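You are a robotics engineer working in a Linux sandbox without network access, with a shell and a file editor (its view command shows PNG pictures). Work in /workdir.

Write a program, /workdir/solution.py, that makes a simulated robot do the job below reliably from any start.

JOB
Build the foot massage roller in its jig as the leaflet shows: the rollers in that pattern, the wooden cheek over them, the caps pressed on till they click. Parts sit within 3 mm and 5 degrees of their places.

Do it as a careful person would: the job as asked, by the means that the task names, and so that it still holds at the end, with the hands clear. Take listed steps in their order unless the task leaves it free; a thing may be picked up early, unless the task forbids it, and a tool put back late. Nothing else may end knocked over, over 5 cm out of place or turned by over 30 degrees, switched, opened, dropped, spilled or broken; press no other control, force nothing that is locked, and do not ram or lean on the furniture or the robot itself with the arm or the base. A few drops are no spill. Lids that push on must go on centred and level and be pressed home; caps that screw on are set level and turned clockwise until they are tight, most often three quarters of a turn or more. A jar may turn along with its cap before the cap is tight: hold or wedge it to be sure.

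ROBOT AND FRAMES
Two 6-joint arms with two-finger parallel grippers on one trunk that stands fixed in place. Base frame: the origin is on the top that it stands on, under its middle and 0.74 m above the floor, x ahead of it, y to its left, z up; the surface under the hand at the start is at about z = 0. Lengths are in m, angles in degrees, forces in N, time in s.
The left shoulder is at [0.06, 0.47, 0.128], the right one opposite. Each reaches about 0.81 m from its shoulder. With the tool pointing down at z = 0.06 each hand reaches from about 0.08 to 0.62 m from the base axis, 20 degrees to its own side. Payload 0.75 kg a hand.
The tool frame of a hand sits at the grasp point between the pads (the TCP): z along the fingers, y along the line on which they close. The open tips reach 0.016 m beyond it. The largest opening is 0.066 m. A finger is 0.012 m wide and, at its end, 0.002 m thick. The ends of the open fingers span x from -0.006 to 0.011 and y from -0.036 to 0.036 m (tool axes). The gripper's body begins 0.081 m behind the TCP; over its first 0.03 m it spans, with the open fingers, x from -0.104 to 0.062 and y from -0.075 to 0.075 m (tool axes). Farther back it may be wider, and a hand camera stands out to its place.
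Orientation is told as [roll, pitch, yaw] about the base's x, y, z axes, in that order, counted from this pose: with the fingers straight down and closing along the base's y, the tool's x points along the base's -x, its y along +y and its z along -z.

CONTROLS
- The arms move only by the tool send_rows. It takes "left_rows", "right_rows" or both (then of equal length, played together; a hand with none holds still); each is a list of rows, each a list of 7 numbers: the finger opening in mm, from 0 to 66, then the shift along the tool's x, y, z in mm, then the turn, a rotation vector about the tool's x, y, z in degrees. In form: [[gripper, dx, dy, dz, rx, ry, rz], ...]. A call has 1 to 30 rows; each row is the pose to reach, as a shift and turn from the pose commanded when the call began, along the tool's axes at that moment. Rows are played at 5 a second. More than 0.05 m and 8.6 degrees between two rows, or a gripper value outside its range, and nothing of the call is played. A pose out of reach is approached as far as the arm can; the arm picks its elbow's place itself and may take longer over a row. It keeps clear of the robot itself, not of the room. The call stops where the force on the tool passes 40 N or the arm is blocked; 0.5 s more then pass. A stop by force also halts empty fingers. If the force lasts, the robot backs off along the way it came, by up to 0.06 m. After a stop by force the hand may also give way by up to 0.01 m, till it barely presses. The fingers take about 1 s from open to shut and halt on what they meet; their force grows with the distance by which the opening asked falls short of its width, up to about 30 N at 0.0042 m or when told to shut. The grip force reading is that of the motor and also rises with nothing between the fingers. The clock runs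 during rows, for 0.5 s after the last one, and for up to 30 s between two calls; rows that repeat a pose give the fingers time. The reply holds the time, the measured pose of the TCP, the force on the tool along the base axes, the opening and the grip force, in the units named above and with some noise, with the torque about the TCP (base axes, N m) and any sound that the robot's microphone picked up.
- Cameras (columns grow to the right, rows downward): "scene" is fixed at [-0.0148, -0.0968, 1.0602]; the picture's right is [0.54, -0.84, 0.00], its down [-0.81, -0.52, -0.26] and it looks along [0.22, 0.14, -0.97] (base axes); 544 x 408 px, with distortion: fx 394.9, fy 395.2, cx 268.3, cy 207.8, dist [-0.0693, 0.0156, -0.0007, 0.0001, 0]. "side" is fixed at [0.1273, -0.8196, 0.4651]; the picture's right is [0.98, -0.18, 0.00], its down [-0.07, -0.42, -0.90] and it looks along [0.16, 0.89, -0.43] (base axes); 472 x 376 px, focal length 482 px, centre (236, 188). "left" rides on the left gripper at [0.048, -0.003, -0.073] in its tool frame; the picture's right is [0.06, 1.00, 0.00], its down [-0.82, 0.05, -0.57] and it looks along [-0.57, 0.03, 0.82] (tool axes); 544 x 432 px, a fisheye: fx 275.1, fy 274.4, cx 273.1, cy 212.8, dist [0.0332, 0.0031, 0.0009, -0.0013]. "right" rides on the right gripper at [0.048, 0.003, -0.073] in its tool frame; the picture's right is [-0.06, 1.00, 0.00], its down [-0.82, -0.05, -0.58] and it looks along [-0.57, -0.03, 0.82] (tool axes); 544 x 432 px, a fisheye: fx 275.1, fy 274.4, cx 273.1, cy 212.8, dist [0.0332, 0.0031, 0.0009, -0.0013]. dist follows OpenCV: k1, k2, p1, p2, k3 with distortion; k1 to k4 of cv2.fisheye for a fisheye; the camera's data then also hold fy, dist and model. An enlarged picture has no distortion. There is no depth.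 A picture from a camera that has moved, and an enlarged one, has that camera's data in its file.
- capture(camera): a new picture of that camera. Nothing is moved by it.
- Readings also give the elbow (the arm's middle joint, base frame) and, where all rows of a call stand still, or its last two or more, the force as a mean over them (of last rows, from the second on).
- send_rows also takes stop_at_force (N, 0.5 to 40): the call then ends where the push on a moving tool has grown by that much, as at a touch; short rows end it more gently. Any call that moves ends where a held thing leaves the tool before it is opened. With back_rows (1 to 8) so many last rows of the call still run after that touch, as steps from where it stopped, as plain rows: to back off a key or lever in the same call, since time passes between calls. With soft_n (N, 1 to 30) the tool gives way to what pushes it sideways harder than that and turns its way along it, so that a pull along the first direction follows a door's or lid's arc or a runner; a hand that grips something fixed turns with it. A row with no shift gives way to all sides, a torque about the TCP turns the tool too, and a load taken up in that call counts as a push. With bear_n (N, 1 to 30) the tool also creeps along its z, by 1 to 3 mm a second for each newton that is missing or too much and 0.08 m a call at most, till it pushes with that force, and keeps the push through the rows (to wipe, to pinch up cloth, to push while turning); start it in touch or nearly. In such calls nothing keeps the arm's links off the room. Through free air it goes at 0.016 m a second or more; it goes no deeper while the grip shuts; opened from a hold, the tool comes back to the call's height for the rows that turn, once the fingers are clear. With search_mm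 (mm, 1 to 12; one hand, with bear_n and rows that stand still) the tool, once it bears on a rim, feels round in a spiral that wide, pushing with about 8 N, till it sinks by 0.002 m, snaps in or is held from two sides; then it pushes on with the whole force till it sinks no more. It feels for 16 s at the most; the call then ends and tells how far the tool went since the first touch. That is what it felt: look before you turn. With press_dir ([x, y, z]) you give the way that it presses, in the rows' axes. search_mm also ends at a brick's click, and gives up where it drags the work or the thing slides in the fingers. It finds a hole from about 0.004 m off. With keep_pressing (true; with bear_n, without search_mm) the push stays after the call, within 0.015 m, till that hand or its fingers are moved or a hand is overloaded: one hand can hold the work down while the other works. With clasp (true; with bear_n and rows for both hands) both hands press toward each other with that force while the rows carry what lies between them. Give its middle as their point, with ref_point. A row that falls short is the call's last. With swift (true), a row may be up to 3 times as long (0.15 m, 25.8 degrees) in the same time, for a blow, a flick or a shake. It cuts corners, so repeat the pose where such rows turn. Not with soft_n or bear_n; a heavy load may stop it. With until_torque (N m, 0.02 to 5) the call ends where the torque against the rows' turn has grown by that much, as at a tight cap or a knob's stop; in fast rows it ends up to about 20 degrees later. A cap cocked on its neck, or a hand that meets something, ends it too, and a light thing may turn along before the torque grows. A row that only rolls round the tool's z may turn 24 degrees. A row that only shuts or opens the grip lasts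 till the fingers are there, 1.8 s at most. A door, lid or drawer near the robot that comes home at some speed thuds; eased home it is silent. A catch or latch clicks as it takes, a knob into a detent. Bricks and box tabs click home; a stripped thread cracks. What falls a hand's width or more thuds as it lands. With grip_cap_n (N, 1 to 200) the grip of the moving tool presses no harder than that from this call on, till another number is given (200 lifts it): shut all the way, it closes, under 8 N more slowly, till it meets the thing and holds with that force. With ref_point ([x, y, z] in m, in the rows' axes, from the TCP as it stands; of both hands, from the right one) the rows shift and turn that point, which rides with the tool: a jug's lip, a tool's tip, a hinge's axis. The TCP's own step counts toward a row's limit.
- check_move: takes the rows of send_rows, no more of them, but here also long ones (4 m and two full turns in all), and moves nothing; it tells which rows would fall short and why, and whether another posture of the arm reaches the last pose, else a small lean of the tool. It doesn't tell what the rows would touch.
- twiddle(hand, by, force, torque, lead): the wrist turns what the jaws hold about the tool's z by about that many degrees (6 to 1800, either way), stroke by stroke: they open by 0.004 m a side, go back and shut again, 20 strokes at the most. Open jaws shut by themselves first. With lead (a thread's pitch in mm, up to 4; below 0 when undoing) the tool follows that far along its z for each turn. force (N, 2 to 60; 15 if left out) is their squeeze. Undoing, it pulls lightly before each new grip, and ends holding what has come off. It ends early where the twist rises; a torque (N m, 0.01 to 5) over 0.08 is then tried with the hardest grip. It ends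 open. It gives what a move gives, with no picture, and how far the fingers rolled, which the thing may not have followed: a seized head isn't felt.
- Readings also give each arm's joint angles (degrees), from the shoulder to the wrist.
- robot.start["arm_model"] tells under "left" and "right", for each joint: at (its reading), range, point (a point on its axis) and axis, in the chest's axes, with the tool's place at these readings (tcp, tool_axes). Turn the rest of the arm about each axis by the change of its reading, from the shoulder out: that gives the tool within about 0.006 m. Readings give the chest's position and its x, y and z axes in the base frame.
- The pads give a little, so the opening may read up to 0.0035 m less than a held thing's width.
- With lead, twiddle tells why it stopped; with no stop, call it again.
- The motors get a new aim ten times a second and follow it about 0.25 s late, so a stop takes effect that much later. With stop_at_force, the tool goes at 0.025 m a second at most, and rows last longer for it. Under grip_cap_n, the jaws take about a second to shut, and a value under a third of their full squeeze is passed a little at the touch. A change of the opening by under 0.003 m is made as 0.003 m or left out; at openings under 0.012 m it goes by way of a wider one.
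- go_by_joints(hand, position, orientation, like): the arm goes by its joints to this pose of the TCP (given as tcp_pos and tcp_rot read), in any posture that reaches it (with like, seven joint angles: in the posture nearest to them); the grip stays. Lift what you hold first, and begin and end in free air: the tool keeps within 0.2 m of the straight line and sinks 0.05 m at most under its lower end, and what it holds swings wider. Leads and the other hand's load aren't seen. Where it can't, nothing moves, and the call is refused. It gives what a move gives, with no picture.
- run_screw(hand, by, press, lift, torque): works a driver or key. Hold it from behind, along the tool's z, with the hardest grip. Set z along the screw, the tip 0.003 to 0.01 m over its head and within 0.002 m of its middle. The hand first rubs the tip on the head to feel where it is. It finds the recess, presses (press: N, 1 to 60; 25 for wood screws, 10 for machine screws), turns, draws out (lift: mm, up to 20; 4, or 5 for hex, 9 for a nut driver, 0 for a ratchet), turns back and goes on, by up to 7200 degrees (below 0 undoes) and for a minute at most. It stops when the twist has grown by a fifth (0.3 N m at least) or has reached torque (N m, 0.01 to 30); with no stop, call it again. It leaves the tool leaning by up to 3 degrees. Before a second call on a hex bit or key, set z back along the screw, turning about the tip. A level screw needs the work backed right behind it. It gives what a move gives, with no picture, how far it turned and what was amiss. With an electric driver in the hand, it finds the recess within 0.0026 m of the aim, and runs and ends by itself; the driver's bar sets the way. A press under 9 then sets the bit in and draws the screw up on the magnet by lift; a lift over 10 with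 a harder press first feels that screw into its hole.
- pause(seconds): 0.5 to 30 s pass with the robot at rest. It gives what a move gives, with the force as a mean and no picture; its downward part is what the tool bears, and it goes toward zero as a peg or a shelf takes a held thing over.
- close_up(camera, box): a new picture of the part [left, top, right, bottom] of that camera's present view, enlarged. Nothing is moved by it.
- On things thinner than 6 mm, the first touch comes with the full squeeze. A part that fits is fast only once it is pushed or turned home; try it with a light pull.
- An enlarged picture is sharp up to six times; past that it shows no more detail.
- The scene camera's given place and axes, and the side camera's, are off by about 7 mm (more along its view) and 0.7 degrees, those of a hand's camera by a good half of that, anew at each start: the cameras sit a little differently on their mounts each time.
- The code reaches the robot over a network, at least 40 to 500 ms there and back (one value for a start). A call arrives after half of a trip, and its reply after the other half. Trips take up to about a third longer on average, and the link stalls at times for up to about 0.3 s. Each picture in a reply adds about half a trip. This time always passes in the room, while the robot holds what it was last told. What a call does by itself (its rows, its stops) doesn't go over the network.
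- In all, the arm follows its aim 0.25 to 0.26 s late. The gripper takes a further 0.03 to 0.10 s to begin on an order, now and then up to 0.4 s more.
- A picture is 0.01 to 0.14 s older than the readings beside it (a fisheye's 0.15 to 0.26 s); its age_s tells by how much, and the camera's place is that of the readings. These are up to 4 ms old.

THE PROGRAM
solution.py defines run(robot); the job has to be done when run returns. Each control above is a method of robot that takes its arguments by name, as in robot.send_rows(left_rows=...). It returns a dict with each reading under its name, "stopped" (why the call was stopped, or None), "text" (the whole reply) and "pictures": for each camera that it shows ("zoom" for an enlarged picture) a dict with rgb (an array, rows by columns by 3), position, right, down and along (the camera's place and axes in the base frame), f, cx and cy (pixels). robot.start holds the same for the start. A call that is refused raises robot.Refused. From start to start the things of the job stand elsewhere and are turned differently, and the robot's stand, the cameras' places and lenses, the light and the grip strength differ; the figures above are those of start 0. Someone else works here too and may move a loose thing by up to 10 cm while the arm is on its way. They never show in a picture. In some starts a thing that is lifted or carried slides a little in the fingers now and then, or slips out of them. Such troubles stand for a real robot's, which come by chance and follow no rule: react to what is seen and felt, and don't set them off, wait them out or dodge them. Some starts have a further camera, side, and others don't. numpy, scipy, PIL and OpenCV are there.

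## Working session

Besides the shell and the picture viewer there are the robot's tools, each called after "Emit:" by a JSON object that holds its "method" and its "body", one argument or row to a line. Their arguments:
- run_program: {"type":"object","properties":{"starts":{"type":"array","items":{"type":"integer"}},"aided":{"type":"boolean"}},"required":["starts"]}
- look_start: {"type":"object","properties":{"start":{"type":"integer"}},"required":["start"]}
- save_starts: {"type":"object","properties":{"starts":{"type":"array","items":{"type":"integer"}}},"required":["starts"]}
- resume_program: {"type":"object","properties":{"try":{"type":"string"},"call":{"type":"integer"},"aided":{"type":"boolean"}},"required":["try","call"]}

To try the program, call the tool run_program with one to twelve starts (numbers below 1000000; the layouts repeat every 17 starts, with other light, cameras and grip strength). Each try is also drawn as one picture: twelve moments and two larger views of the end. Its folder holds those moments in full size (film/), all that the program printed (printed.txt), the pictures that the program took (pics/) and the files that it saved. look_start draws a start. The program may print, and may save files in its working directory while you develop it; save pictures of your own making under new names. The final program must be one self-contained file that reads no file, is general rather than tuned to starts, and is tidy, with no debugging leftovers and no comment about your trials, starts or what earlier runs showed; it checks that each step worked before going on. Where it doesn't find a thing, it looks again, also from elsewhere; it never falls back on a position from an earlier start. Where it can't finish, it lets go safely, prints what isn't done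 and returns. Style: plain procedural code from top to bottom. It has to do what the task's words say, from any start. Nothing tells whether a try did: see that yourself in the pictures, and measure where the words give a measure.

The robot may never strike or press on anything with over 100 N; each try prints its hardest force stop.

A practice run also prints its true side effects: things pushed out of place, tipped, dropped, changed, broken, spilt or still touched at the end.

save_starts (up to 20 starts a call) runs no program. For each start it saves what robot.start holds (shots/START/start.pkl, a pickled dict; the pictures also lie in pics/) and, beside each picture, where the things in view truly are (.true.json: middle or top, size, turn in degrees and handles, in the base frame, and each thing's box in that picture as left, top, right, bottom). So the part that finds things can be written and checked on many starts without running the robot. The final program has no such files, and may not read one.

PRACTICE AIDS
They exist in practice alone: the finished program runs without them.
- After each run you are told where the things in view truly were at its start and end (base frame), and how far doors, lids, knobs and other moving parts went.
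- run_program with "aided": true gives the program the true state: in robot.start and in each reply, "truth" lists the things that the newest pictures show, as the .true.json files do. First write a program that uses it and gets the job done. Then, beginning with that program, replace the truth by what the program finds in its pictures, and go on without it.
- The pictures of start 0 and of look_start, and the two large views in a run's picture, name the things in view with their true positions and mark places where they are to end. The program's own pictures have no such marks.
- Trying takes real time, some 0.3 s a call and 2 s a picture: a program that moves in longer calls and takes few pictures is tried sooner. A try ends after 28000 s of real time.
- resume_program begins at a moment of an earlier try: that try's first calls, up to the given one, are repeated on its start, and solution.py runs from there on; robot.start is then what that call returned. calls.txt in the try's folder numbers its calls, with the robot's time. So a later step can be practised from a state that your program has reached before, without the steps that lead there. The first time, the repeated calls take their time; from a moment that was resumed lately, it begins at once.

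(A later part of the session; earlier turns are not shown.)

```bash
cd /workdir; cat src/b_jig.py src/c_arm.py src/d_calib.py
```

```text
# ---------------------------------------------------------------- the jig and the leaflet

def box_side(half, height, out, share, cue, facing=1):
    """The middle share of the level edge of a box that lies in direction out."""
    along = np.cross(EZ, out)
    middle = out * (half @ abs(out[:2])) + height * EZ
    span = along * (half @ abs(along[:2])) * share
    return line(middle - span, middle + span, 30 if out[0] else 14, facing * out, cue)


def blue_outline(to_camera):
    """The edges of the jig that have its blue on one side only."""
    eye, rows = inverse(to_camera)[:3, 3], []
    for out in (EX, -EX, EY, -EY):
        beyond_plate, beyond_frame = (eye @ out - half @ abs(out[:2]) for half in (PLATE_HALF, FRAME_HALF))
        if beyond_frame > -0.9 * (eye[2] - FRAME_TOP):
            rows.append(box_side(PLATE_HALF, MAT_TOP if beyond_plate > 0 else PLATE_TOP, out, 0.97, BLUE))
        height = FRAME_TOP if beyond_frame > -18 * MM else STACK_FOOT - 1.6 * MM
        rows.append(box_side(POCKET_HALF, height, out, 0.85 if out[0] else 0.55, BLUE, -1))
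    return np.vstack(rows)


def rod_foot(rod):
    return (rod - 1) * ROD_PITCH * EY


def jig_outline(to_camera):
    eye, rows = inverse(to_camera)[:3, 3], [blue_outline(to_camera)]
    for out in (EX, -EX, EY, -EY):
        beyond_frame = eye @ out - FRAME_HALF @ abs(out[:2])
        if beyond_frame > -0.9 * (eye[2] - FRAME_TOP):
            rows.append(box_side(FRAME_HALF, FRAME_TOP, out, 0.97, ANY))
        if beyond_frame > 45 * MM:
            rows.append(box_side(PLATE_HALF, PLATE_TOP, out, 0.97, ANY))
            rows.append(box_side(FRAME_HALF, PLATE_TOP, out, 0.97, ANY))
    for foot in map(rod_foot, range(3)):
        rows.append(ring(foot + ROD_TOP * EZ, ROD_TIP_RADIUS, 12, ANY))
        if length((eye - foot)[:2]) > 20 * MM:
            beside = unit(np.cross(EZ, eye - foot)) * ROD_RADIUS
            rows += [line(foot + out + 50 * MM * EZ, foot + out + (ROD_TOP - 4 * MM) * EZ, 16, out, ANY)
                     for out in (beside, -beside)]
    return np.vstack(rows)


def seen_from_above(picture, to_camera, half, height, step):
    """The picture laid flat on a level plane: its colours, which of them count, and their places."""
    xs, ys = np.meshgrid(*(np.arange(-size, size + step / 2, step) for size in half))
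    places = np.stack([xs, ys, 0 * xs + height], -1)
    pixels = project(picture, apply(to_camera, places))
    blur = np.clip(0.5 * step * picture["f"] / length(to_camera[:3, 3]), 0.7, 4)
    return sample(picture, pixels, blur), in_picture(picture, pixels), places


def locate_jig(picture, guess):
    """The jig's pose in the camera's frame, searched for round a guess, and the share of it that is seen."""
    colours, valid, places = seen_from_above(picture, guess, (0.16, 0.24), 33 * MM, 2 * MM)
    blueness = np.where(valid, np.clip(np.log((colours[..., 2] + 12) / (colours[..., 0] + 12)), -0.1, 0.5), 0.1)
    window = places[55:-55, 45:-45]
    matches = []
    for yaw in np.arange(-14, 15, 2) * DEG:
        away = abs(window @ turn(yaw * EZ))[..., :2]
        blue = (away < PLATE_HALF).all(-1) & ~(away < POCKET_HALF).all(-1)
        rest = (away < PLATE_HALF + 12 * MM).all(-1) & ~blue
        pattern = (blue / blue.sum() - rest / rest.sum()).astype(np.float32)
        _, score, _, (column, row) = cv2.minMaxLoc(cv2.matchTemplate(blueness.astype(np.float32), pattern, cv2.TM_CCORR))
        matches.append((score, *(places[row, column] - window[0, 0])[:2], yaw))
    rough = guess @ flat_pose(*max(matches)[1:])
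    pixels_per_mm = picture["f"] * MM / length(rough[:3, 3])
    values, spread = np.zeros(6), np.repeat([15 * MM, 3 * DEG], 3)
    for draw, reaches in ((blue_outline, [12, 8, 5, 3]), (jig_outline, [4, 3, 2])):
        view = (picture, lambda six: rough @ nudge(six), draw)
        values, shares = fit_edges([view], values, np.zeros(6), spread, np.maximum(np.array(reaches) * pixels_per_mm, 1.5))
    return rough @ nudge(values), shares[0]


def leaflet_outline(_):
    """The sheet's border and the dark cheek that is printed on it."""
    rows = []
    for centre, half, cue in (([LEAFLET_HALF[0], 0, 0], LEAFLET_HALF, LIGHT), (*PRINTED_CHEEK, DARK)):
        for out in (EX, -EX, EY, -EY):
            rows.append(box_side(half, 0, out, 0.8, cue))
            rows[-1][:, :3] += centre
    return np.vstack(rows)


def leaflet_pose(jig, values):
    return jig @ flat_pose(*values) @ pose(turn(-LEAFLET_LEAN * EY), 6 * MM * EZ)


def locate_leaflet(world, pictures):
    views = [(picture, lambda values, eye=picture["eye"]: inverse(eye) @ leaflet_pose(world.jig, values),
              leaflet_outline) for picture in pictures]
    fits = [fit_edges(views, LEAFLET_PLACE + [x, y, yaw], LEAFLET_PLACE, [20 * MM, 20 * MM, 5 * DEG], [16, 10, 6, 3, 2])
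            for x in (-15 * MM, 15 * MM) for y in (-15 * MM, 15 * MM) for yaw in (-4 * DEG, 4 * DEG)]
    world.leaflet = leaflet_pose(world.jig, max(fits, key=lambda fit: sum(fit[1]))[0])

# ---------------------------------------------------------------- the arms

JOINTS = [0, 1, 3, 4, 5, 6]
LINK_MASSES = np.array([0.8, 0.32, 0.41, 0.12, 0.75])


def make_arm(robot, side):
    start, model = robot.start, robot.start["arm_model"][side]
    chest = pose(np.array(start["chest axes"]).T, start["chest position"])
    arm = SimpleNamespace(robot=robot, side=side, sign=1 if side == "left" else -1, gap=66 * MM, holds=None)
    arm.zero, arm.limits = np.radians(model["at"])[JOINTS], np.radians(model["range"])[JOINTS]
    arm.axes = unit(np.array(model["axis"])[JOINTS] @ chest[:3, :3].T)
    arm.points = apply(chest, np.array(model["point"])[JOINTS])
    arm.home = chest @ pose(turn(turn_vector(np.array(model["tool_axes"]).T)), model["tcp"])
    arm.mount = inverse(arm.home) @ camera_pose(start["pictures"][side])
    arm.errors, arm.trim, arm.adrift = np.zeros(18), np.zeros(6), True
    arm.joints = arm.aim = arm.zero
    return arm


def chain(arm, joints):
    """The tool's pose, its Jacobian and the places of the joints."""
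    frame, axes, points = np.eye(4), [], []
    for axis, point, angle in zip(arm.axes, arm.points, joints - arm.zero):
        axes.append(frame[:3, :3] @ axis)
        points.append(apply(frame, point))
        rotation = turn(axis * angle)
        frame = frame @ pose(rotation, point - rotation @ point)
    tool, axes, points = frame @ arm.home, np.array(axes), np.array(points)
    return tool, np.hstack([np.cross(axes, tool[:3, 3] - points), axes]).T, points


def gravity_load(arm, joints):
    """The torque of the arm's own weight about each joint, in N m."""
    tool, jacobian, points = chain(arm, joints)
    centres = np.vstack([(points[1:-1] + points[2:]) / 2, points[-1] + 20 * MM * tool[:3, 2]])
    torques = np.einsum("jlc,cj->jl", np.cross(centres - points[:, None], -9.81 * EZ), jacobian[3:])
    return np.triu(torques, -1) @ LINK_MASSES


def pose_error(wanted, actual):
    return np.r_[wanted[:3, 3] - actual[:3, 3], turn_vector(wanted[:3, :3] @ actual[:3, :3].T)]


def read_joints(arm, reply):
    """The joint readings, refined by the finer reading of the tool's pose."""
    joints = np.radians(reply[arm.side + "_joint angles"])[JOINTS]
    rotation = Rotation.from_euler("xyz", reply[arm.side + "_tcp_rot"], degrees=True).as_matrix() @ TOOL_DOWN
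    tool, jacobian, _ = chain(arm, joints)
    weighted = jacobian.T * [36, 36, 36, 1, 1, 1]
    error = pose_error(pose(rotation, reply[arm.side + "_tcp_pos"]), tool)
    return joints + np.linalg.solve(weighted @ jacobian + np.eye(6), weighted @ error)


def solve_joints(arm, tool, joints):
    """The joint angles near the given ones that come closest to a pose, and whether they reach it."""
    for _ in range(30):
        actual, jacobian, _ = chain(arm, joints)
        error = pose_error(tool, actual)
        if abs(error).max() < 2e-5:
            return joints, True
        step = np.linalg.solve(jacobian.T @ jacobian + 1e-5 * np.eye(6), jacobian.T @ error)
        joints = np.clip(joints + step * min(1, 0.4 / abs(step).max()), *arm.limits.T)
    return joints, False

# ---------------------------------------------------------------- the hand's shape, in the tool's frame

# Sections of a finger in mm: z, x from and to, y from and to (counted from the pad).
FINGER_SECTIONS = np.array([[-79, -24, 24, 5, 27], [-42, -28, 28, 4, 27], [-30, -21, 22, 3, 27],
                            [-15, -13, 16, 2, 16], [16, -5, 10, 0, 2.5]]) * MM
# Boxes in mm: the rail, the fisheye camera, the bracket opposite, the wrist.
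BODY_BOXES = np.array([[[-25, -75, -115], [28, 75, -79]], [[28, -22, -110], [62, 22, -76]],
                       [[-118, -24, -152], [-25, 24, -97]], [[-35, -40, -230], [35, 40, -115]]]) * MM
# The corners of a finger as its camera sees it.
FINGER_CORNERS = np.array([[14.8, 15.4, -15], [9, 0.1, 16.3], [-1.1, -0.1, 15.8], [-14.25, 3.5, -20]]) * MM


def box_surface(low, high, spacing):
    ticks = [np.linspace(a, b, int(np.ceil((b - a) / spacing)) + 1) for a, b in zip(low, high)]
    grid = np.stack(np.meshgrid(*ticks), -1).reshape(-1, len(low))
    return grid[((grid == low) | (grid == high)).any(1)]


@lru_cache
def finger_points(gap):
    """Points on the surface of the finger on the side of +y."""
    rows = []
    for z in np.linspace(FINGER_SECTIONS[0, 0], FINGER_SECTIONS[-1, 0], 20):
        x0, x1, y0, y1 = (np.interp(z, FINGER_SECTIONS[:, 0], column) for column in FINGER_SECTIONS.T[1:])
        rows += [(x, y + gap / 2, z) for x, y in box_surface((x0, y0), (x1, y1), 7 * MM)]
    return np.array(rows)


@lru_cache
def hand_points(gap):
    body = [box_surface(low, high, (8 if high[2] > -0.1 else 16) * MM) for low, high in BODY_BOXES]
    return np.vstack([finger_points(gap), finger_points(gap) * [1, -1, 1], *body])


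def finger_outline(gap):
    rows = []
    for sign in (1, -1):
        near, near_tip, far_tip, far = (FINGER_CORNERS + gap / 2 * EY) * [1, sign, 1]
        rows += [line(near, near_tip, 14, EX, DARK), line(near_tip, far_tip, 8, EZ, DARK),
                 line(far_tip, far, 14, -EX, DARK)]
    return np.vstack(rows)


def hide(picture, points):
    """Marks what lies behind the hull of these points (camera's frame) as hidden."""
    mask = picture.setdefault("hidden", np.zeros(picture["rgb"].shape[:2], np.uint8))
    cv2.fillConvexPoly(mask, cv2.convexHull(np.round(project(picture, points)).astype(np.int32)), 1)


def hide_fingers(picture, arm):
    to_camera = inverse(arm.mount @ nudge(arm.errors[12:]))
    for sign in (1, -1):
        hide(picture, apply(to_camera, finger_points(arm.gap) * [1, sign, 1]))


# ---------------------------------------------------------------- calibration

# An arm's errors: the offsets of its joints, their sag for each N m, and the seat of its camera.
USUAL_SAG = np.array([0, 0, -0.12, 0.4, -0.25, 0]) * DEG
ERROR_SPREAD = np.r_[np.array([1, 1, 1, 3, 3, 3]) * DEG, np.array([0.001, 0.03, 0.05, 0.15, 0.15, 0.001]) * DEG,
                     np.repeat([1 * MM, 0.2 * DEG], 3)]


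def joint_errors(arm, joints, errors):
    return errors[:6] + errors[6:12] * gravity_load(arm, joints)


def true_tool(arm, joints):
    return chain(arm, joints + joint_errors(arm, joints, arm.errors))[0]


def true_eye(picture, errors):
    """Where the camera that took a picture really stood."""
    eye = picture["told"] @ nudge(errors[-6:])
    if picture["arm"] is None:
        return eye
    arm, joints = picture["arm"], picture["joints"]
    return chain(arm, joints + joint_errors(arm, joints, errors))[0] @ inverse(chain(arm, joints)[0]) @ eye


def fit_camera_seat(arm, pictures):
    """Finds how the camera sits on the hand from where the open fingers show in its pictures."""
    views = [(picture, lambda six: inverse(arm.mount @ nudge(six)), lambda _: finger_outline(arm.gap))
             for picture in pictures]
    spread = np.repeat([4 * MM, 0.4 * DEG], 3)
    seat, _ = fit_edges(views, np.zeros(6), np.zeros(6), spread, [45, 40, 30, 24, 16, 10, 6, 4, 3, 2])
    arm.errors = np.r_[np.zeros(6), USUAL_SAG, seat]
    for picture in pictures:
        hide_fingers(picture, arm)


def fit_errors(world, pictures):
    """Fits the jig's place and the errors of both arms and the scene camera to pictures of the jig.

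    Returns, for each picture, the share of the jig's outline that the result meets.
    """
    left, right = world.arms
    slots = {"scene": slice(3, 9), "left": slice(9, 27), "right": slice(27, 45)}
    expected = np.r_[world.jig[:2, 3], turn_vector(world.jig[:3, :3])[2], np.zeros(6), left.errors, right.errors]
    spread = np.r_[20 * MM, 20 * MM, 3 * DEG, np.repeat([8 * MM, 0.6 * DEG], 3), ERROR_SPREAD, ERROR_SPREAD]

    def place(picture):
        return lambda values: inverse(true_eye(picture, values[slots[picture["camera"]]])) @ flat_pose(*values[:3])

    views = [(picture, place(picture), jig_outline) for picture in pictures]
    sightings = [(where, *locate_jig(picture, where(expected))) for picture, where, _ in views]
    corners = np.array([[0, -0.1, 0.03], [0, 0.1, 0.03], [0, 0, ROD_TOP]])

    def misfit(scaled):
        values = expected + scaled * spread
        misses = [(apply(where(values), corners) - apply(seen, corners)).ravel() / (0.006 * length(seen[:3, 3]))
                  for where, seen, share in sightings if share > 0.55]
        return np.concatenate([scaled, *misses])

    values = expected + spread * least_squares(misfit, np.zeros(45), loss="soft_l1", max_nfev=25).x
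    values, shares = fit_edges(views, values, expected, spread, [5, 3, 2, 1.5])
    world.jig = flat_pose(*values[:3])
    world.scene_errors, left.errors, right.errors = (values[slot] for slot in slots.values())
    return shares
```

```bash
cd /workdir; cat src/e_parts.py src/f_room.py src/g_move.py
```

```text
# ---------------------------------------------------------------- the parts

def lathe(profile, mirrored=True):
    """Points on a turned shape, from pairs of radius and height in mm."""
    profile = profile + [(radius, -z) for radius, z in profile if mirrored and z]
    return np.vstack([ring(z * MM * EZ, radius * MM, 48, ANY)[:, :3] for radius, z in profile])


def slab(half, profile):
    """Points on a plate whose corners are those of a turned shape, set half apart."""
    points = lathe(profile)
    return points + np.sign(points + 1e-9) * [*half, 0]


def shape(points, width, face, bores, cue):
    return SimpleNamespace(points=points, width=width * MM, half=points.max(0), face=face * MM, bores=bores,
                           cue=np.array(cue, float))


BORE_RADIUS, CHEEK_CORNER = 4.6 * MM, 12 * MM
CHEEK_CORE = np.array([25 * MM, 88 * MM]) - CHEEK_CORNER
SHAPES = {
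    "wood": shape(lathe([(14, 13), (17, 10)]), 34, 14, [1], [-1.5, 0, 1.5]),
    "orange": shape(lathe([(13.5, 13), (15.5, 8.5), (16.6, 4.3), (17, 0)]), 34, 13.5, [1], [-1, 0, 1]),
    "teal": shape(lathe([(15, 13), (16.5, 11.2)]), 34, 15, [1], [1, -1, 0]),
    "cheek": shape(slab(CHEEK_CORE, [(11, 7), (12, 5.5)]), 50, 0, [0, 1, 2], [-0.7, 0.3, 1.3]),
    "cap": shape(lathe([(7.5, 8), (9.3, 7.2), (10, 5.5), (10, -8)], mirrored=False), 20, 0, [], DARK),
}


def silhouette(points, to_camera, count, cue):
    """The outline of a convex shape as a camera sees it."""
    seen = apply(to_camera, points)
    seen = seen @ swing(EZ, seen.mean(0))
    flat = seen[:, :2] / seen[:, 2:]
    order = ConvexHull(flat).vertices
    order = np.r_[order, order[0]]
    run = np.r_[0, np.cumsum(length(np.diff(flat[order], axis=0)))]
    at = np.linspace(0, run[-1], count, endpoint=False)
    index = np.searchsorted(run, at, "right") - 1
    start, end = points[order[index]], points[order[index + 1]]
    places = start + (end - start) * ((at - run[index]) / np.diff(run)[index])[:, None]
    return edge(places, unit(end - start), places, cue)


def part_outline(kind, to_camera):
    """The silhouette of a part and, where an end face shows, its bores and its rim."""
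    form, facing = SHAPES[kind], unit(inverse(to_camera)[:3, 3])[2]
    rows = [silhouette(form.points, to_camera, 96 if kind == "cheek" else 48, form.cue)]
    if abs(facing) > 0.4:
        out = np.sign(facing) * EZ
        rows += [ring(rod_foot(bore) + out * (form.half[2] - 1.5 * MM), BORE_RADIUS, 16, DARK) for bore in form.bores]
        if form.face and picture_scale(to_camera):
            rows.append(ring(out * form.half[2], form.face, 24, ANY))
    return np.vstack(rows)


def picture_scale(to_camera):
    return length(to_camera[:3, 3]) < 0.17


def fit_part(picture, kind, frame, guess, spread, widest):
    """Refines a part's pose, guessed in a frame that is given in the camera's, by steps along that frame's axes.

    Returns the pose in the camera's frame and the share of the outline that is met.
    """
    pixels_per_mm = picture["f"] * MM / length(frame[:3, 3])
    reaches = np.geomspace(widest / MM * pixels_per_mm, max(0.8 * pixels_per_mm, 1.8), 7)
    view = (picture, lambda six: frame @ nudge(six) @ guess, lambda seen: part_outline(kind, seen))
    six, shares = fit_edges([view], np.zeros(6), np.zeros(6), spread, reaches)
    return frame @ nudge(six) @ guess, shares[0]

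# ---------------------------------------------------------------- what the hands must keep clear of

def block(frame, centre, half, radius=0.0):
    """A box, widened round its z axis by a radius: a cylinder where it has no width of its own."""
    return inverse(frame @ shift(centre)), np.array(half, float), radius


def post(frame, foot, radius, top):
    return block(frame, foot + top / 2 * EZ, [0, 0, top / 2], radius)


def part_block(kind, place):
    half = SHAPES[kind].half
    if kind == "cheek":
        return block(place, np.zeros(3), [*CHEEK_CORE, half[2]], CHEEK_CORNER)
    return block(place, np.zeros(3), [0, 0, half[2]], SHAPES[kind].width / 2)


def fixtures(world):
    """Blocks for the jig, the leaflet, the bench's posts and the feet of the mast and the arms."""
    base = np.eye(4)
    blocks = [block(world.jig, PLATE_TOP / 2 * EZ, [*PLATE_HALF, PLATE_TOP / 2]),
              block(world.jig, STACK_FOOT / 2 * EZ, [*FRAME_HALF, STACK_FOOT / 2]),
              block(world.leaflet, [LEAFLET_HALF[0], 0, -70 * MM], [*LEAFLET_HALF + 3 * MM, 75 * MM]),
              post(base, np.zeros(3), 53 * MM, 0.04), post(base, np.zeros(3), 40 * MM, 0.7)]
    blocks += [post(world.jig, rod_foot(rod), ROD_RADIUS, ROD_TOP) for rod in range(3)]
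    for arm in world.arms:
        foot = arm.points[0] * [1, 1, 0]
        blocks += [post(base, foot, 103 * MM, 12 * MM), post(base, foot, 72 * MM, 0.16),
                   block(base, foot + [-0.13, 0, 0.035], [0.07, 0.055, 0.035]),
                   post(world.jig, BENCH_POST * [1, arm.sign, 0], 30 * MM, SHELF_CORNER[2])]
    return blocks


def obstacles(world, but=()):
    """Blocks for everything that a hand may meet, except the ground and the parts in but."""
    shelf = block(world.jig, SHELF_CORNER + [0.2, 0, 0.1], [0.2, 0.7, 0.1])
    parts = [part for part in world.parts + world.built if not any(part is other for other in but)]
    return [shelf, *fixtures(world), *(part_block(part.kind, part.pose) for part in parts)]


def ground(world, points):
    """The height of the mat or the table under each point."""
    over_mat = (abs(apply(inverse(world.jig), points)[..., :2]) < MAT_HALF + 2 * MM).all(-1)
    return np.where(over_mat, MAT_TOP, 0.0)


def clearance(points, blocks):
    """How near the points come to any of the blocks, up to 5 cm."""
    middle, nearest = points.mean(0), 50 * MM
    spread = length(points - middle).max()
    for to_block, half, radius in blocks:
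        if length(np.maximum(abs(apply(to_block, middle)) - half, 0)) < spread + radius + nearest:
            beyond = abs(apply(to_block, points)) - half
            nearest = min(nearest, np.maximum(length(np.maximum(beyond[:, :2], 0)) - radius, beyond[:, 2]).min())
    return nearest

# ---------------------------------------------------------------- moving

def reach(arm, tool):
    """The joint readings at which the tool truly has this pose, and whether the arm gets there with ease."""
    offset = tool[:3, 3] - 0.2 * tool[:3, 2] - arm.points[0]
    bearing = np.arctan2(offset[1], offset[0])
    roll = (np.arctan2(-tool[0, 1], tool[1, 1]) - bearing + np.pi) % (2 * np.pi) - np.pi
    guess = np.array([bearing * arm.axes[0, 2], 0, 90 * DEG, 0, 85 * DEG, roll * np.sign(arm.axes[5, 2])])
    joints, reached = solve_joints(arm, tool, guess)
    joints = joints - joint_errors(arm, joints, arm.errors)
    inside = (abs(joints - arm.limits.mean(1)) < np.ptp(arm.limits, axis=1) / 2 - 4 * DEG).all()
    return joints, reached and inside and joints[2] > 30 * DEG and joints[4] > 12 * DEG


def motor_aim(arm, joints, direction):
    """What to command so that soft joints, moving in these directions against friction, stop at these angles."""
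    load = gravity_load(arm, joints)
    sag = np.array([0, 0.145, 0.2, 0.3, 0.4, 0]) * load
    friction = np.array([0.17, 0.17 + 0.06 * abs(load[1]), 0.38, 0.14, 0.17, 0.18])
    return joints + (direction * friction - sag) * DEG + arm.trim


def take_reading(arm, reply):
    arm.joints, arm.reply = read_joints(arm, reply), reply
    return reply


def play(arm, aims, **options):
    """Commands a list of joint angles, a row each. Returns whether they were played to the end."""
    poses = [chain(arm, arm.aim)[0]]
    for before, after in zip([arm.aim, *aims], aims):
        change = pose_error(chain(arm, after)[0], poses[-1])
        count = int(max(length(change[:3]) / (45 * MM), length(change[3:]) / (7.8 * DEG))) + 1
        poses += [chain(arm, joints)[0] for joints in np.linspace(before, after, count + 1)[1:]]
    for first in range(0, len(poses) - 1, 22):
        steps = [inverse(poses[first]) @ later for later in poses[first + 1:first + 23]]
        rows = [[0 if arm.holds else arm.gap / MM, *step[:3, 3] / MM, *turn_vector(step[:3, :3]) / DEG] for step in steps]
        reply = take_reading(arm, arm.robot.send_rows(**{arm.side + "_rows": np.array(rows).tolist()}, **options))
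        if reply["stopped"] or "out of reach" in reply["text"]:
            note("STOP", reply["stopped"], reply["text"][:200] if not reply["stopped"] else "")  # DEV
            arm.aim, arm.adrift = motor_aim(arm, arm.joints, 0), True
            return False
    arm.aim = aims[-1]
    return True


def follow(arm, path):
    """Moves through a list of joint readings, leading each joint by its friction."""
    path = np.array([arm.joints, *path])
    directions = np.clip((path - path[np.maximum(np.arange(len(path)) - 3, 0)]) / (0.15 * DEG), -1, 1)
    return play(arm, [motor_aim(arm, joints, direction) for joints, direction in zip(path[1:], directions[1:])])


def eased(count):
    return (1 - np.cos(np.arange(1, count + 1) * np.pi / count)) / 2


def joint_leg(arm, start, end):
    change = pose_error(chain(arm, end)[0], chain(arm, start)[0])
    count = int(max(length(change[:3]) / (28 * MM), abs(end - start).max() / (5 * DEG))) + 2
    return [start + share * (end - start) for share in eased(count)]


def glide(arm, tool, stride=12 * MM):
    """Moves the tool to a pose along a straight line."""
    start = true_tool(arm, arm.joints)
    change = pose_error(tool, start)
    count = int(max(length(change[:3]) / stride, length(change[3:]) / (4 * DEG))) + 2
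    return follow(arm, [reach(arm, pose(turn(share * change[3:]) @ start[:3, :3], start[:3, 3] + share * change[:3]))[0]
                        for share in eased(count)])


def settle(arm, tool, level=0.8 * MM, upright=1.5 * MM):
    """Corrects the tool's pose by the readings. The wrist, whose steps are finer, does the last of it."""
    goal = reach(arm, tool)[0]
    for attempt in range(9):
        miss = pose_error(tool, true_tool(arm, arm.joints))
        if length(miss[:2]) < level and abs(miss[2]) < upright and length(miss[3:]) < 1.2 * DEG:
            note("settled", attempt, miss[:3] / MM, length(miss[3:]) / DEG)  # DEV
            return True
        change = goal - arm.joints
        change[0] *= abs(change[0]) > 0.2 * DEG
        change[1:3] *= abs(miss[2]) > upright or abs(change[1:3]).max() > 0.4 * DEG
        sway = chain(arm, arm.joints)[1][:2]
        left_over = sway @ (goal - arm.joints - change)
        change[3:5] += np.linalg.solve(sway[:, 3:5].T @ sway[:, 3:5] + 0.001 * np.eye(2), sway[:, 3:5].T @ left_over)
        wanted = arm.joints + change
        if not follow(arm, [wanted, wanted]):
            return False
        arm.trim = np.clip(arm.trim + 0.4 * (wanted - arm.joints), -0.6 * DEG, 0.6 * DEG)
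    note("not settled", miss[:3] / MM, length(miss[3:]) / DEG)  # DEV
    return False


def moving_points(arm):
    """The hand and what it holds, in the tool's frame."""
    if not arm.holds:
        return hand_points(arm.gap)
    return np.vstack([hand_points(arm.gap), apply(arm.holds.pose, SHAPES[arm.holds.kind].points)])


def travel(world, arm, tool):
    """Takes the tool to a pose: up, across at the lowest height that is clear, and down."""
    blocks, points, routes = obstacles(world), moving_points(arm), []
    start, goal = true_tool(arm, arm.joints), reach(arm, tool)[0]
    ends = [(end[:3, 3], clearance(apply(end, points), blocks)) for end in (start, tool)]
    for height in (0.1, 0.16, 0.21, 0.25, 0.3):
        corners = [reach(arm, shift((height - end[2, 3]) * EZ) @ end)[0] for end in (start, tool)
                   if end[2, 3] < height - 5 * MM]
        corners = [arm.joints, *corners, goal]
        path = [joints for a, b in zip(corners, corners[1:]) for joints in joint_leg(arm, a, b)]
        lack = 0
        for place in (true_tool(arm, joints) for joints in path):
            wanted = min([20 * MM] + [free - 2 * MM + 0.2 * length(place[:3, 3] - end) for end, free in ends])
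            lack += max(0, wanted - clearance(apply(place, points), blocks))
        routes.append((lack + 0.02 * height, path))
        if lack == 0:
            break
    arrived = follow(arm, min(routes, key=lambda route: route[0])[1])
    if arm.adrift and arrived:
        retake_command(arm)
    return arrived


def retake_command(arm):
    """After a stop the commanded pose is unknown; an absolute move sets it anew."""
    tool = chain(arm, arm.aim)[0]
    orientation = Rotation.from_matrix(tool[:3, :3] @ TOOL_DOWN).as_euler("xyz", degrees=True)
    try:
        take_reading(arm, arm.robot.go_by_joints(hand=arm.side, position=tool[:3, 3].tolist(),
                                                 orientation=orientation.tolist()))
        arm.adrift = False
    except arm.robot.Refused:
        pass


def park(world, arm):
    home = pose(tool_turn(0, 0), arm.points[0] * [1, 1, 0] + [0.2, 0, 0.25])
    if length(true_tool(arm, arm.joints)[:3, 3] - home[:3, 3]) > 40 * MM:
        travel(world, arm, home)


def take_turn(world, arm):
    """Gets the other arm out of this one's way."""
    for other in world.arms:
        if other is not arm:
            park(world, other)


def look(arm, spot=None, radius=0.0):
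    """A picture by the hand's camera once the arm is at rest; with a spot, enlarged round it."""
    take_reading(arm, arm.robot.pause(seconds=0.5))
    if spot is None:
        picture = dict(arm.robot.capture(camera=arm.side)["pictures"][arm.side])
    else:
        whole = arm.robot.start["pictures"][arm.side]
        seen = apply(inverse(true_tool(arm, arm.joints) @ arm.mount @ nudge(arm.errors[12:])), spot)
        size = np.array(whole["rgb"].shape[1::-1])
        half = np.clip(whole["f"] * radius / length(seen), 45, 200)
        centre = np.clip(project(whole, seen), half, size - half)
        box = np.round([*centre - half, *centre + half]).astype(int).tolist()
        picture = dict(arm.robot.close_up(camera=arm.side, box=box)["pictures"]["zoom"])
    picture.update(camera=arm.side, arm=arm, joints=arm.joints, told=camera_pose(picture))
    picture["eye"] = true_eye(picture, arm.errors)
    keep(picture)  # DEV
    return picture
```

```bash
cd /workdir; cat src/h_find.py src/h_survey.py src/z_dev.py; cat build.py exp.py dev.py t23.py t20.py
```

```text
# ---------------------------------------------------------------- finding parts

def hide_fixtures(world, picture):
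    """Marks the parts of a picture in which the fingers or anything fixed or built cover the table."""
    hide_fingers(picture, picture["arm"])
    blocks = fixtures(world) + [part_block(part.kind, part.pose) for part in world.built]
    for to_block, half, radius in blocks:
        corners = box_surface(-half - 1e-6, half + 1e-6, 30 * MM)
        points = apply(inverse(to_block @ picture["eye"]), corners[:, None] + ring(0, radius, 12, ANY)[:, :3]).reshape(-1, 3)
        points = points[points[:, 2] > 0.3 * length(points)]
        if len(points) > 2:
            hide(picture, points)


def blobs(world, picture):
    """Places where something of a part's size and hue stands out from the table: (contrast, kind, pose)."""
    step, eye = 2 * MM, picture["eye"][:3, 3]
    half = 0.36 if picture.get("model") else 0.14
    window = shift([*(eye + (0.3 if picture.get("model") else 1) * eye[2] / -picture["eye"][2, 2] * picture["eye"][:3, 2])[:2], 0])
    colours, valid, places = seen_from_above(picture, inverse(picture["eye"]) @ window, (half, half), 20 * MM, step)
    places = apply(window, places)
    valid &= (abs(apply(inverse(world.jig), places)[..., :2]) < BENCH_HALF).all(-1)
    valid &= length((places - eye)[..., :2]) < 1.4 * eye[2]
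    logs = np.log(colours + 12)
    found = []
    for kind in ("wood", "teal", "cap", "cheek"):
        likeness = np.where(valid, cv2.GaussianBlur(logs @ -SHAPES[kind].cue.astype(np.float32), (0, 0), 1), np.nan)
        if kind == "cheek":
            inner = np.array([[x, y, 0] for x in (-15, 15) for y in (-70, -25, 25, 70)]) * MM
            outer = np.array([[x, y, 0] for x in (-38, 38) for y in (-70, -25, 25, 70)] + [[x, y, 0] for x in (-12, 12) for y in (-102, 102)]) * MM
            yaws = np.arange(0, 180, 10) * DEG
        else:
            inner = ring(0, SHAPES[kind].width * 0.3, 6, ANY)[:, :3]
            outer, yaws = ring(0, SHAPES[kind].width * 0.9, 12, ANY)[:, :3], [0]
        padded, scores = np.pad(likeness, 60, constant_values=np.nan), []
        stride = 2 if kind == "cheek" else 1
        for yaw in yaws:
            levels = []
            for offsets, fill, rank in ((inner, -9, 0.35), (outer, 9, 0.6)):
                stack = [padded[60 + row:, 60 + column:][:len(likeness):stride, :len(likeness):stride]
                         for column, row, _ in np.round(offsets @ turn(-yaw * EZ) / step).astype(int)]
                levels.append(np.sort(np.nan_to_num(stack, nan=fill), 0)[int(rank * len(stack))])
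            scores.append(cv2.GaussianBlur(np.maximum(levels[0] - levels[1], 0), (0, 0), 1.5))
        best, turned = np.max(scores, 0), np.argmax(scores, 0)
        peaks = (best == cv2.dilate(best, np.ones((15, 15)))) & (best > 0.08)
        for row, column in zip(*np.nonzero(peaks)):
            found.append((best[row, column], kind, pose(turn(yaws[turned[row, column]] * EZ), places[row * stride, column * stride])))
    return sorted(found, key=lambda blob: -blob[0])


def colour_of(picture, kind, to_camera):
    """The part's median colour, as logarithms of red, green and blue."""
    points = silhouette(SHAPES[kind].points, to_camera, 24, ANY)[:, :3]
    pixels = project(picture, apply(to_camera, np.vstack([points * 0.55, points * 0.75])))
    return np.log(np.median(sample(picture, pixels, 0.8), 0) + 4)


def in_view(picture, kind, place):
    to_camera = inverse(picture["eye"]) @ place
    points = silhouette(SHAPES[kind].points, to_camera, 24, ANY)[:, :3]
    return in_picture(picture, project(picture, apply(to_camera, points))).mean()


def examine(world, picture, kind, place, enough=0.9):
    """The pose near a place, standing or lying, that explains the picture best: (its merit, the pose)."""
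    form, floor = SHAPES[kind], ground(world, place[:3, 3])
    guesses = [pose(swing(place[:3, 2], EZ) @ place[:3, :3], [*place[:2, 3], floor + form.half[2]])]
    spread = np.array([6 * MM, 6 * MM, 2 * MM, 4 * DEG, 4 * DEG, 12 * DEG])
    if kind != "cheek":
        spread[3:5] = 12 * DEG
        guesses += [pose(turn(yaw * EZ) @ turn(85 * DEG * EX), [*place[:2, 3], floor + form.half[0]])
                    for yaw in np.arange(0, 360, 45) * DEG]
    best = (0.0, place)
    for guess in guesses:
        level = shift(guess[:3, 3])
        seen, share = fit_part(picture, kind, inverse(picture["eye"]) @ level, inverse(level) @ guess, spread, 7 * MM)
        found = picture["eye"] @ seen
        best = max(best, (share - 0.08 * (found[2, 2] < 0.7), found), key=lambda fit: fit[0])
        if best[0] > enough or best[0] < 0.3:
            break
    return best


def identify(world, picture, kind, place):
    """The part that a blob is, judged by hue and outline, or None."""
    if in_view(picture, kind, place) < (0.5 if kind == "cheek" else 0.8):
        return None
    red, green, blue = colour_of(picture, kind, inverse(picture["eye"]) @ place)
    hues = {"wood": (red - green, -0.05, 0.43), "orange": (red - blue, 0.95, 9), "teal": (red - green, -9, -0.4),
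            "cap": (abs(red - blue), 0, 0.45), "cheek": (red - green, 0.05, 0.6)}
    best = None
    for name in ("wood", "orange") if kind == "wood" else (kind,):
        hue, low, high = hues[name]
        doubt = 1.5 * max(low - hue, hue - high, 0)
        if doubt < 0.25:
            merit, found = examine(world, picture, name, place)
            if merit - doubt > (best.merit if best else 0.68):
                best = SimpleNamespace(kind=name, pose=found, merit=merit - doubt, tried=[],
                                       distance=length(found[:3, 3] - picture["eye"][:3, 3]))
    return best


def overlaps(part, point):
    return clearance(point[None], [part_block(part.kind, part.pose)]) < 5 * MM


def survey(world, picture):
    """Brings the list of loose parts up to date with a picture. A part's merit grows with each sighting."""
    hide_fixtures(world, picture)
    sightings = []
    for contrast, kind, place in sorted(blobs(world, picture), key=lambda blob: blob[1] == "cap"):
        if contrast > (0.42 if kind == "cap" else 0.17) and not any(overlaps(part, place[:3, 3]) for part in sightings):
            part = identify(world, picture, kind, place)
            if part and not any(overlaps(other, part.pose[:3, 3]) for other in sightings):
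                sightings.append(part)
    for known in world.parts:
        away = known.pose[:3, 3] - picture["eye"][:3, 3]
        again = [part for part in sightings if part.kind == known.kind and length((part.pose - known.pose)[:2, 3]) < 22 * MM]
        if again:
            sightings.remove(again[0])
            known.merit = min(known.merit + again[0].merit, 2.5)
            if again[0].distance < max(1.1 * known.distance, 0.27):
                known.pose, known.distance = again[0].pose, again[0].distance
        elif in_view(picture, known.kind, known.pose) > 0.95 and length(away[:2]) < -away[2]:
            known.merit -= 0.7
    world.parts = [part for part in world.parts if part.merit > 0] + sightings

# ---------------------------------------------------------------- getting to know the table

# Views of the jig for the right arm: the tool's x, y, z from the jig in mm, its yaw and lean in degrees.
JIG_VIEWS = [(-25, -300, 200, 90, 0), (-20, -110, 215, 130, 0), (-15, -100, 210, 90, 0), (-15, -75, 215, 70, 22),
             (-25, -105, 215, 0, 0), (-110, -160, 215, 55, -14), (-135, -150, 160, 40, 0)]


def calibrate(world):
    """Finds the jig, the leaflet and the arms' errors. Returns the hands' pictures, or None without a jig."""
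    for attempt in range(3):
        scene = dict(world.robot.capture(camera="scene")["pictures"]["scene"])
        scene.update(camera="scene", arm=None, told=camera_pose(scene))
        seen, share = locate_jig(scene, inverse(scene["told"]) @ flat_pose(0.28, 0, 0))
        world.jig = flat_pose(*(scene["told"] @ seen)[:2, 3], turn_vector((scene["told"] @ seen)[:3, :3])[2])
        world.leaflet = leaflet_pose(world.jig, LEAFLET_PLACE)
        pictures = []
        for arm in world.arms:
            take_turn(world, arm)
            own = []
            for x, y, z, yaw, lean in JIG_VIEWS:
                travel(world, arm, world.jig @ pose(tool_turn(-arm.sign * yaw * DEG, lean * DEG),
                                                    np.array([x, -arm.sign * y, z]) * MM))
                own.append(look(arm))
            fit_camera_seat(arm, own)
            pictures += own
        shares = fit_errors(world, [scene, *pictures])
        note("jig", world.jig[:2, 3] / MM, turn_vector(world.jig[:3, :3])[2] / DEG, np.array(shares))  # DEV
        scene["eye"] = true_eye(scene, world.scene_errors)
        for picture in pictures:
            picture["eye"] = true_eye(picture, picture["arm"].errors)
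        locate_leaflet(world, [scene, *pictures])
        return pictures


def view_pose(world, arm, spot, distance, yaw):
    """A clear pose in reach from which the camera sees a spot beyond the fingers, or None."""
    blocks = obstacles(world)
    for lean in np.array([0, 12, -12, 24, -24, 36, 48]) * DEG:
        for turned in np.array([0, 30, -30]) * DEG:
            rotation = tool_turn(yaw + turned, lean)
            tool = pose(rotation, spot - rotation @ (arm.mount[:3, 3] + distance * turn(-7 * DEG * EY) @ EZ))
            if tool[2, 3] > 80 * MM and reach(arm, tool)[1] and clearance(apply(tool, moving_points(arm)), blocks) > 25 * MM:
                return tool
    return None

import pickle as _pickle, time as _time, traceback as _tb
_LOG, _PICS, _STATE = [], [], {}
def note(*a):
    t = _STATE.get("t", 0)
    s = "%6.1f " % t + " ".join(np.array2string(x, precision=2, suppress_small=True, max_line_width=200) if isinstance(x, np.ndarray) else ("%.2f" % x if isinstance(x, float) else str(x)) for x in a)
    if _STATE: open("log.txt", "a").write(s + "\n")
    else: print(s)
def keep(picture):
    _PICS.append(picture); picture["call"] = len(_LOG); note("pic", len(_LOG))
class _Robot:
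    def __init__(s, robot): s.r = robot; s.start = robot.start; s.Refused = robot.Refused
    def __getattr__(s, n):
        def f(**k):
            r = getattr(s.r, n)(**k); _LOG.append((n, k, {a: b for a, b in r.items() if a != "pictures"}))
            _STATE["t"] = r.get("t", _STATE.get("t", 0))
            for l in r["text"].split("\n"):
                if any(w in l for w in ("click", "thud", "sound", "heard", "crack")): note("SOUND", l)
            return r
        return f
def _dev_run(job, robot):
    _STATE["t"] = 0; t0 = _time.time()
    try: job(_Robot(robot))
    except Exception: print(_tb.format_exc()[-1200:])
    print("sim %.0f s, real %.0f s, cpu %.0f s, calls %d, pics %d" % (_STATE["t"], _time.time() - t0, _time.process_time(), len(_LOG), len(_PICS)))
    w = _STATE.get("world")
    if w:
        w.robot = None
        for a in w.arms: a.robot = None; a.reply = None
    _pickle.dump((w, [{k: v for k, v in p.items() if k not in ("rgb", "blurred", "hidden")} for p in _PICS], _LOG), open("state.pkl", "wb"))
import sys,glob,re
mode=sys.argv[1]
src=''.join(open(f).read() for f in sorted(glob.glob('/workdir/src/*.py')) if mode!='final' or '/z_' not in f)
if mode=='final': src=''.join(l for l in src.splitlines(True) if not l.rstrip().endswith('# DEV'))
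elif mode=='dev': src+='\n_job = run\ndef run(robot): _dev_run(_job, robot)\n'
else: src+=open(mode).read()+'\ndef run(robot): _dev_run(experiment, robot)\n'
compile(src,'solution.py','exec'); open('/workdir/solution.py','w').write(src); print(len(src.splitlines()),'lines')
def experiment(robot):
    world = SimpleNamespace(robot=robot, arms=[make_arm(robot, side) for side in ("left", "right")], parts=[], built=[],
                            jig=flat_pose(.28, 0, 0))
    _STATE["world"] = world
    world.leaflet = leaflet_pose(world.jig, LEAFLET_PLACE)
    for arm in world.arms: park(world, arm)
    calibrate(world)
    for arm in world.arms[::-1]:
        take_turn(world, arm)
        for x, y, yaw in ((.1, .08, -60), (.04, .25, 0), (.18, .33, 0), (.33, .33, 0), (.48, .33, 0), (.38, .1, -30)):
            T = view_pose(world, arm, np.array([x, y * arm.sign, .02]), .32, yaw * DEG * arm.sign)
            if T is None: note("no view", x, y); continue
            travel(world, arm, T); look(arm)
import json,glob,pickle,sys,time
exec(''.join(open(f).read() for f in sorted(glob.glob('/workdir/src/*.py'))))
from mont import mont
np.set_printoptions(suppress=True,linewidth=200,precision=3)
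def load(f):
    p=json.load(open(f[:-4]+'.json')); p['rgb']=cv2.imread(f)[:,:,::-1].copy(); return p
def start_of(s): return pickle.load(open(f'/workdir/shots/{s}/start.pkl','rb'))
def truth_of(s): return json.load(open(f'/workdir/shots/{s}/pics/000_scene.true.json'))['things']
def overlay(pic,items,scale=1,im=None):
    if im is None: im=cv2.resize(pic['rgb'][:,:,::-1],None,fx=scale,fy=scale,interpolation=cv2.INTER_CUBIC)
    for T,o in items:
        for u in project(pic,apply(T,o[:,:3])): cv2.circle(im,tuple(int(v) for v in np.clip(((u+.5)*scale-.5)*16,-1e6,1e6)),12,(0,0,255),-1,cv2.LINE_AA,4)
    return im
def kind_of(n): return [k for k,w in(('wood','ridged'),('teal','teal'),('orange','orange'),('cheek','cheek'),('cap','cap')) if w in n][0]
def run_of(d):
    w,P,L=pickle.load(open(f'/workdir/runs/{d}/state.pkl','rb'))
    FS=[f for f in sorted(glob.glob(f'/workdir/runs/{d}/pics/*.png')) if '/000_' not in f and 'scene' not in f]
    for p,f in zip(P,FS): p['rgb']=cv2.imread(f)[:,:,::-1].copy(); p['file']=f
    return w,P,L
def all_truth(s):
    s%=17; return [(kind_of(t['name']),np.array(t['centre']),t['tilt']) for t in json.load(open(f'/workdir/shots/{s}/pics/000_right.true.json'))['things']]
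from t20 import *
import sys
for d in sys.argv[1:] or RUNS:
    w,P,L=run_of(d); TH=all_truth(int(d.split('start')[1])); w.parts=[]; w.built=[]; t0=time.time()
    for p in P[:28]: survey(w,p)
    out=[]; used=set()
    for q in w.parts:
        i=min(range(16),key=lambda i:length(TH[i][1][:2]-q.pose[:2,3])); kk,x,tilt=TH[i]; ft=np.degrees(np.arccos(abs(q.pose[2,2])))
        if kk!=q.kind or length(x[:2]-q.pose[:2,3])>.015: out.append(f'FP {q.kind} {q.pose[:3,3]} m{q.merit:.2f}'); continue
        used.add(i)
        if abs(ft-tilt)>10 or q.merit<1.5: out.append(f'{kk} tilt {ft:.0f}/{tilt} m{q.merit:.2f}')
    print(d,round(time.time()-t0),'missing',[TH[i][:2] for i in range(16) if i not in used],out)
from dev import *
RUNS=['007_start2','007_start4']+[f'008_start{s}' for s in(1,5,11,12,13,14)]
if __name__=='__main__':
  TP={};FP={}; t0=time.time(); n=0
  for d in RUNS:
    w,P,L=run_of(d); TH=all_truth(int(d.split('start')[1])); seen=np.zeros(len(TH),int)
    for p in P:
        hide_fixtures(w,p); n+=1
        for c,k,T in blobs(w,p):
            m=[i for i,(kk,x,_) in enumerate(TH) if (kk==k or kk=='orange' and k=='wood') and length(x[:2]-T[:2,3])<.02]
            if m: TP.setdefault(k,[]).append(c); seen[m[0]]+=1
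            else: FP.setdefault(k,[]).append(c)
    print(d,seen)
  print((time.time()-t0)/n,'s/pic',n)
  for k in TP: print(k,'TP',len(TP[k]),np.percentile(TP[k],[0,2,5,10,50]),'FP',len(FP.get(k,[])),np.percentile(FP.get(k,[0]),[25,50,75,90,100]))
```

View /workdir/start0/pics/000_scene.png

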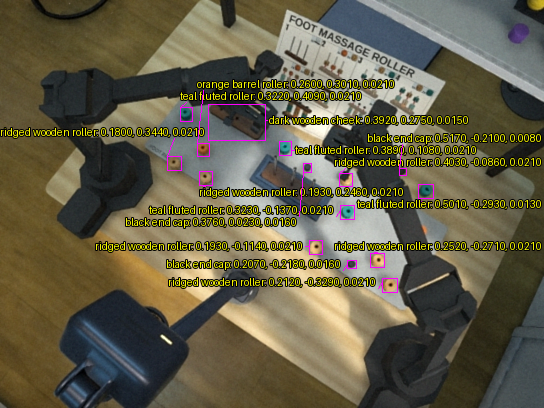

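```bash
cd /workdir; python3 - <<'E'
import re
s=open('src/h_find.py').read()
s=s.replace("sightings.remove(again[0])","sightings = without(sightings, again[0])")
open('src/h_find.py','w').write(s)
s=open('src/f_room.py').read()
s=s.replace('''def obstacles(world, but=()):
    """Blocks for everything that a hand may meet, except the ground and the parts in but."""''','''def without(parts, gone):
    return [part for part in parts if part is not gone]


def obstacles(world, but=None):
    """Blocks for everything that a hand may meet, except the ground and one part."""''')
s=s.replace("parts = [part for part in world.parts + world.built if not any(part is other for other in but)]","parts = without(world.parts + world.built, but)")
open('src/f_room.py','w').write(s)
E
time python3 t23.py
```

```text
007_start2 14 missing [] ['FP cap [ 0.184 -0.183  0.016] m0.81']
007_start4 16 missing [] []
008_start1 12 missing [] []
008_start5 10 missing [] []
008_start11 13 missing [] []
008_start12 9 missing [] []
008_start13 9 missing [] ['cap tilt 72/86 m2.50', 'cheek tilt 1/0 m0.78']
008_start14 11 missing [] ['cheek tilt 4/3 m1.27', 'teal tilt 12/0 m2.50']
real	1m36.605s
user	1m36.182s
sys	0m0.788s
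```

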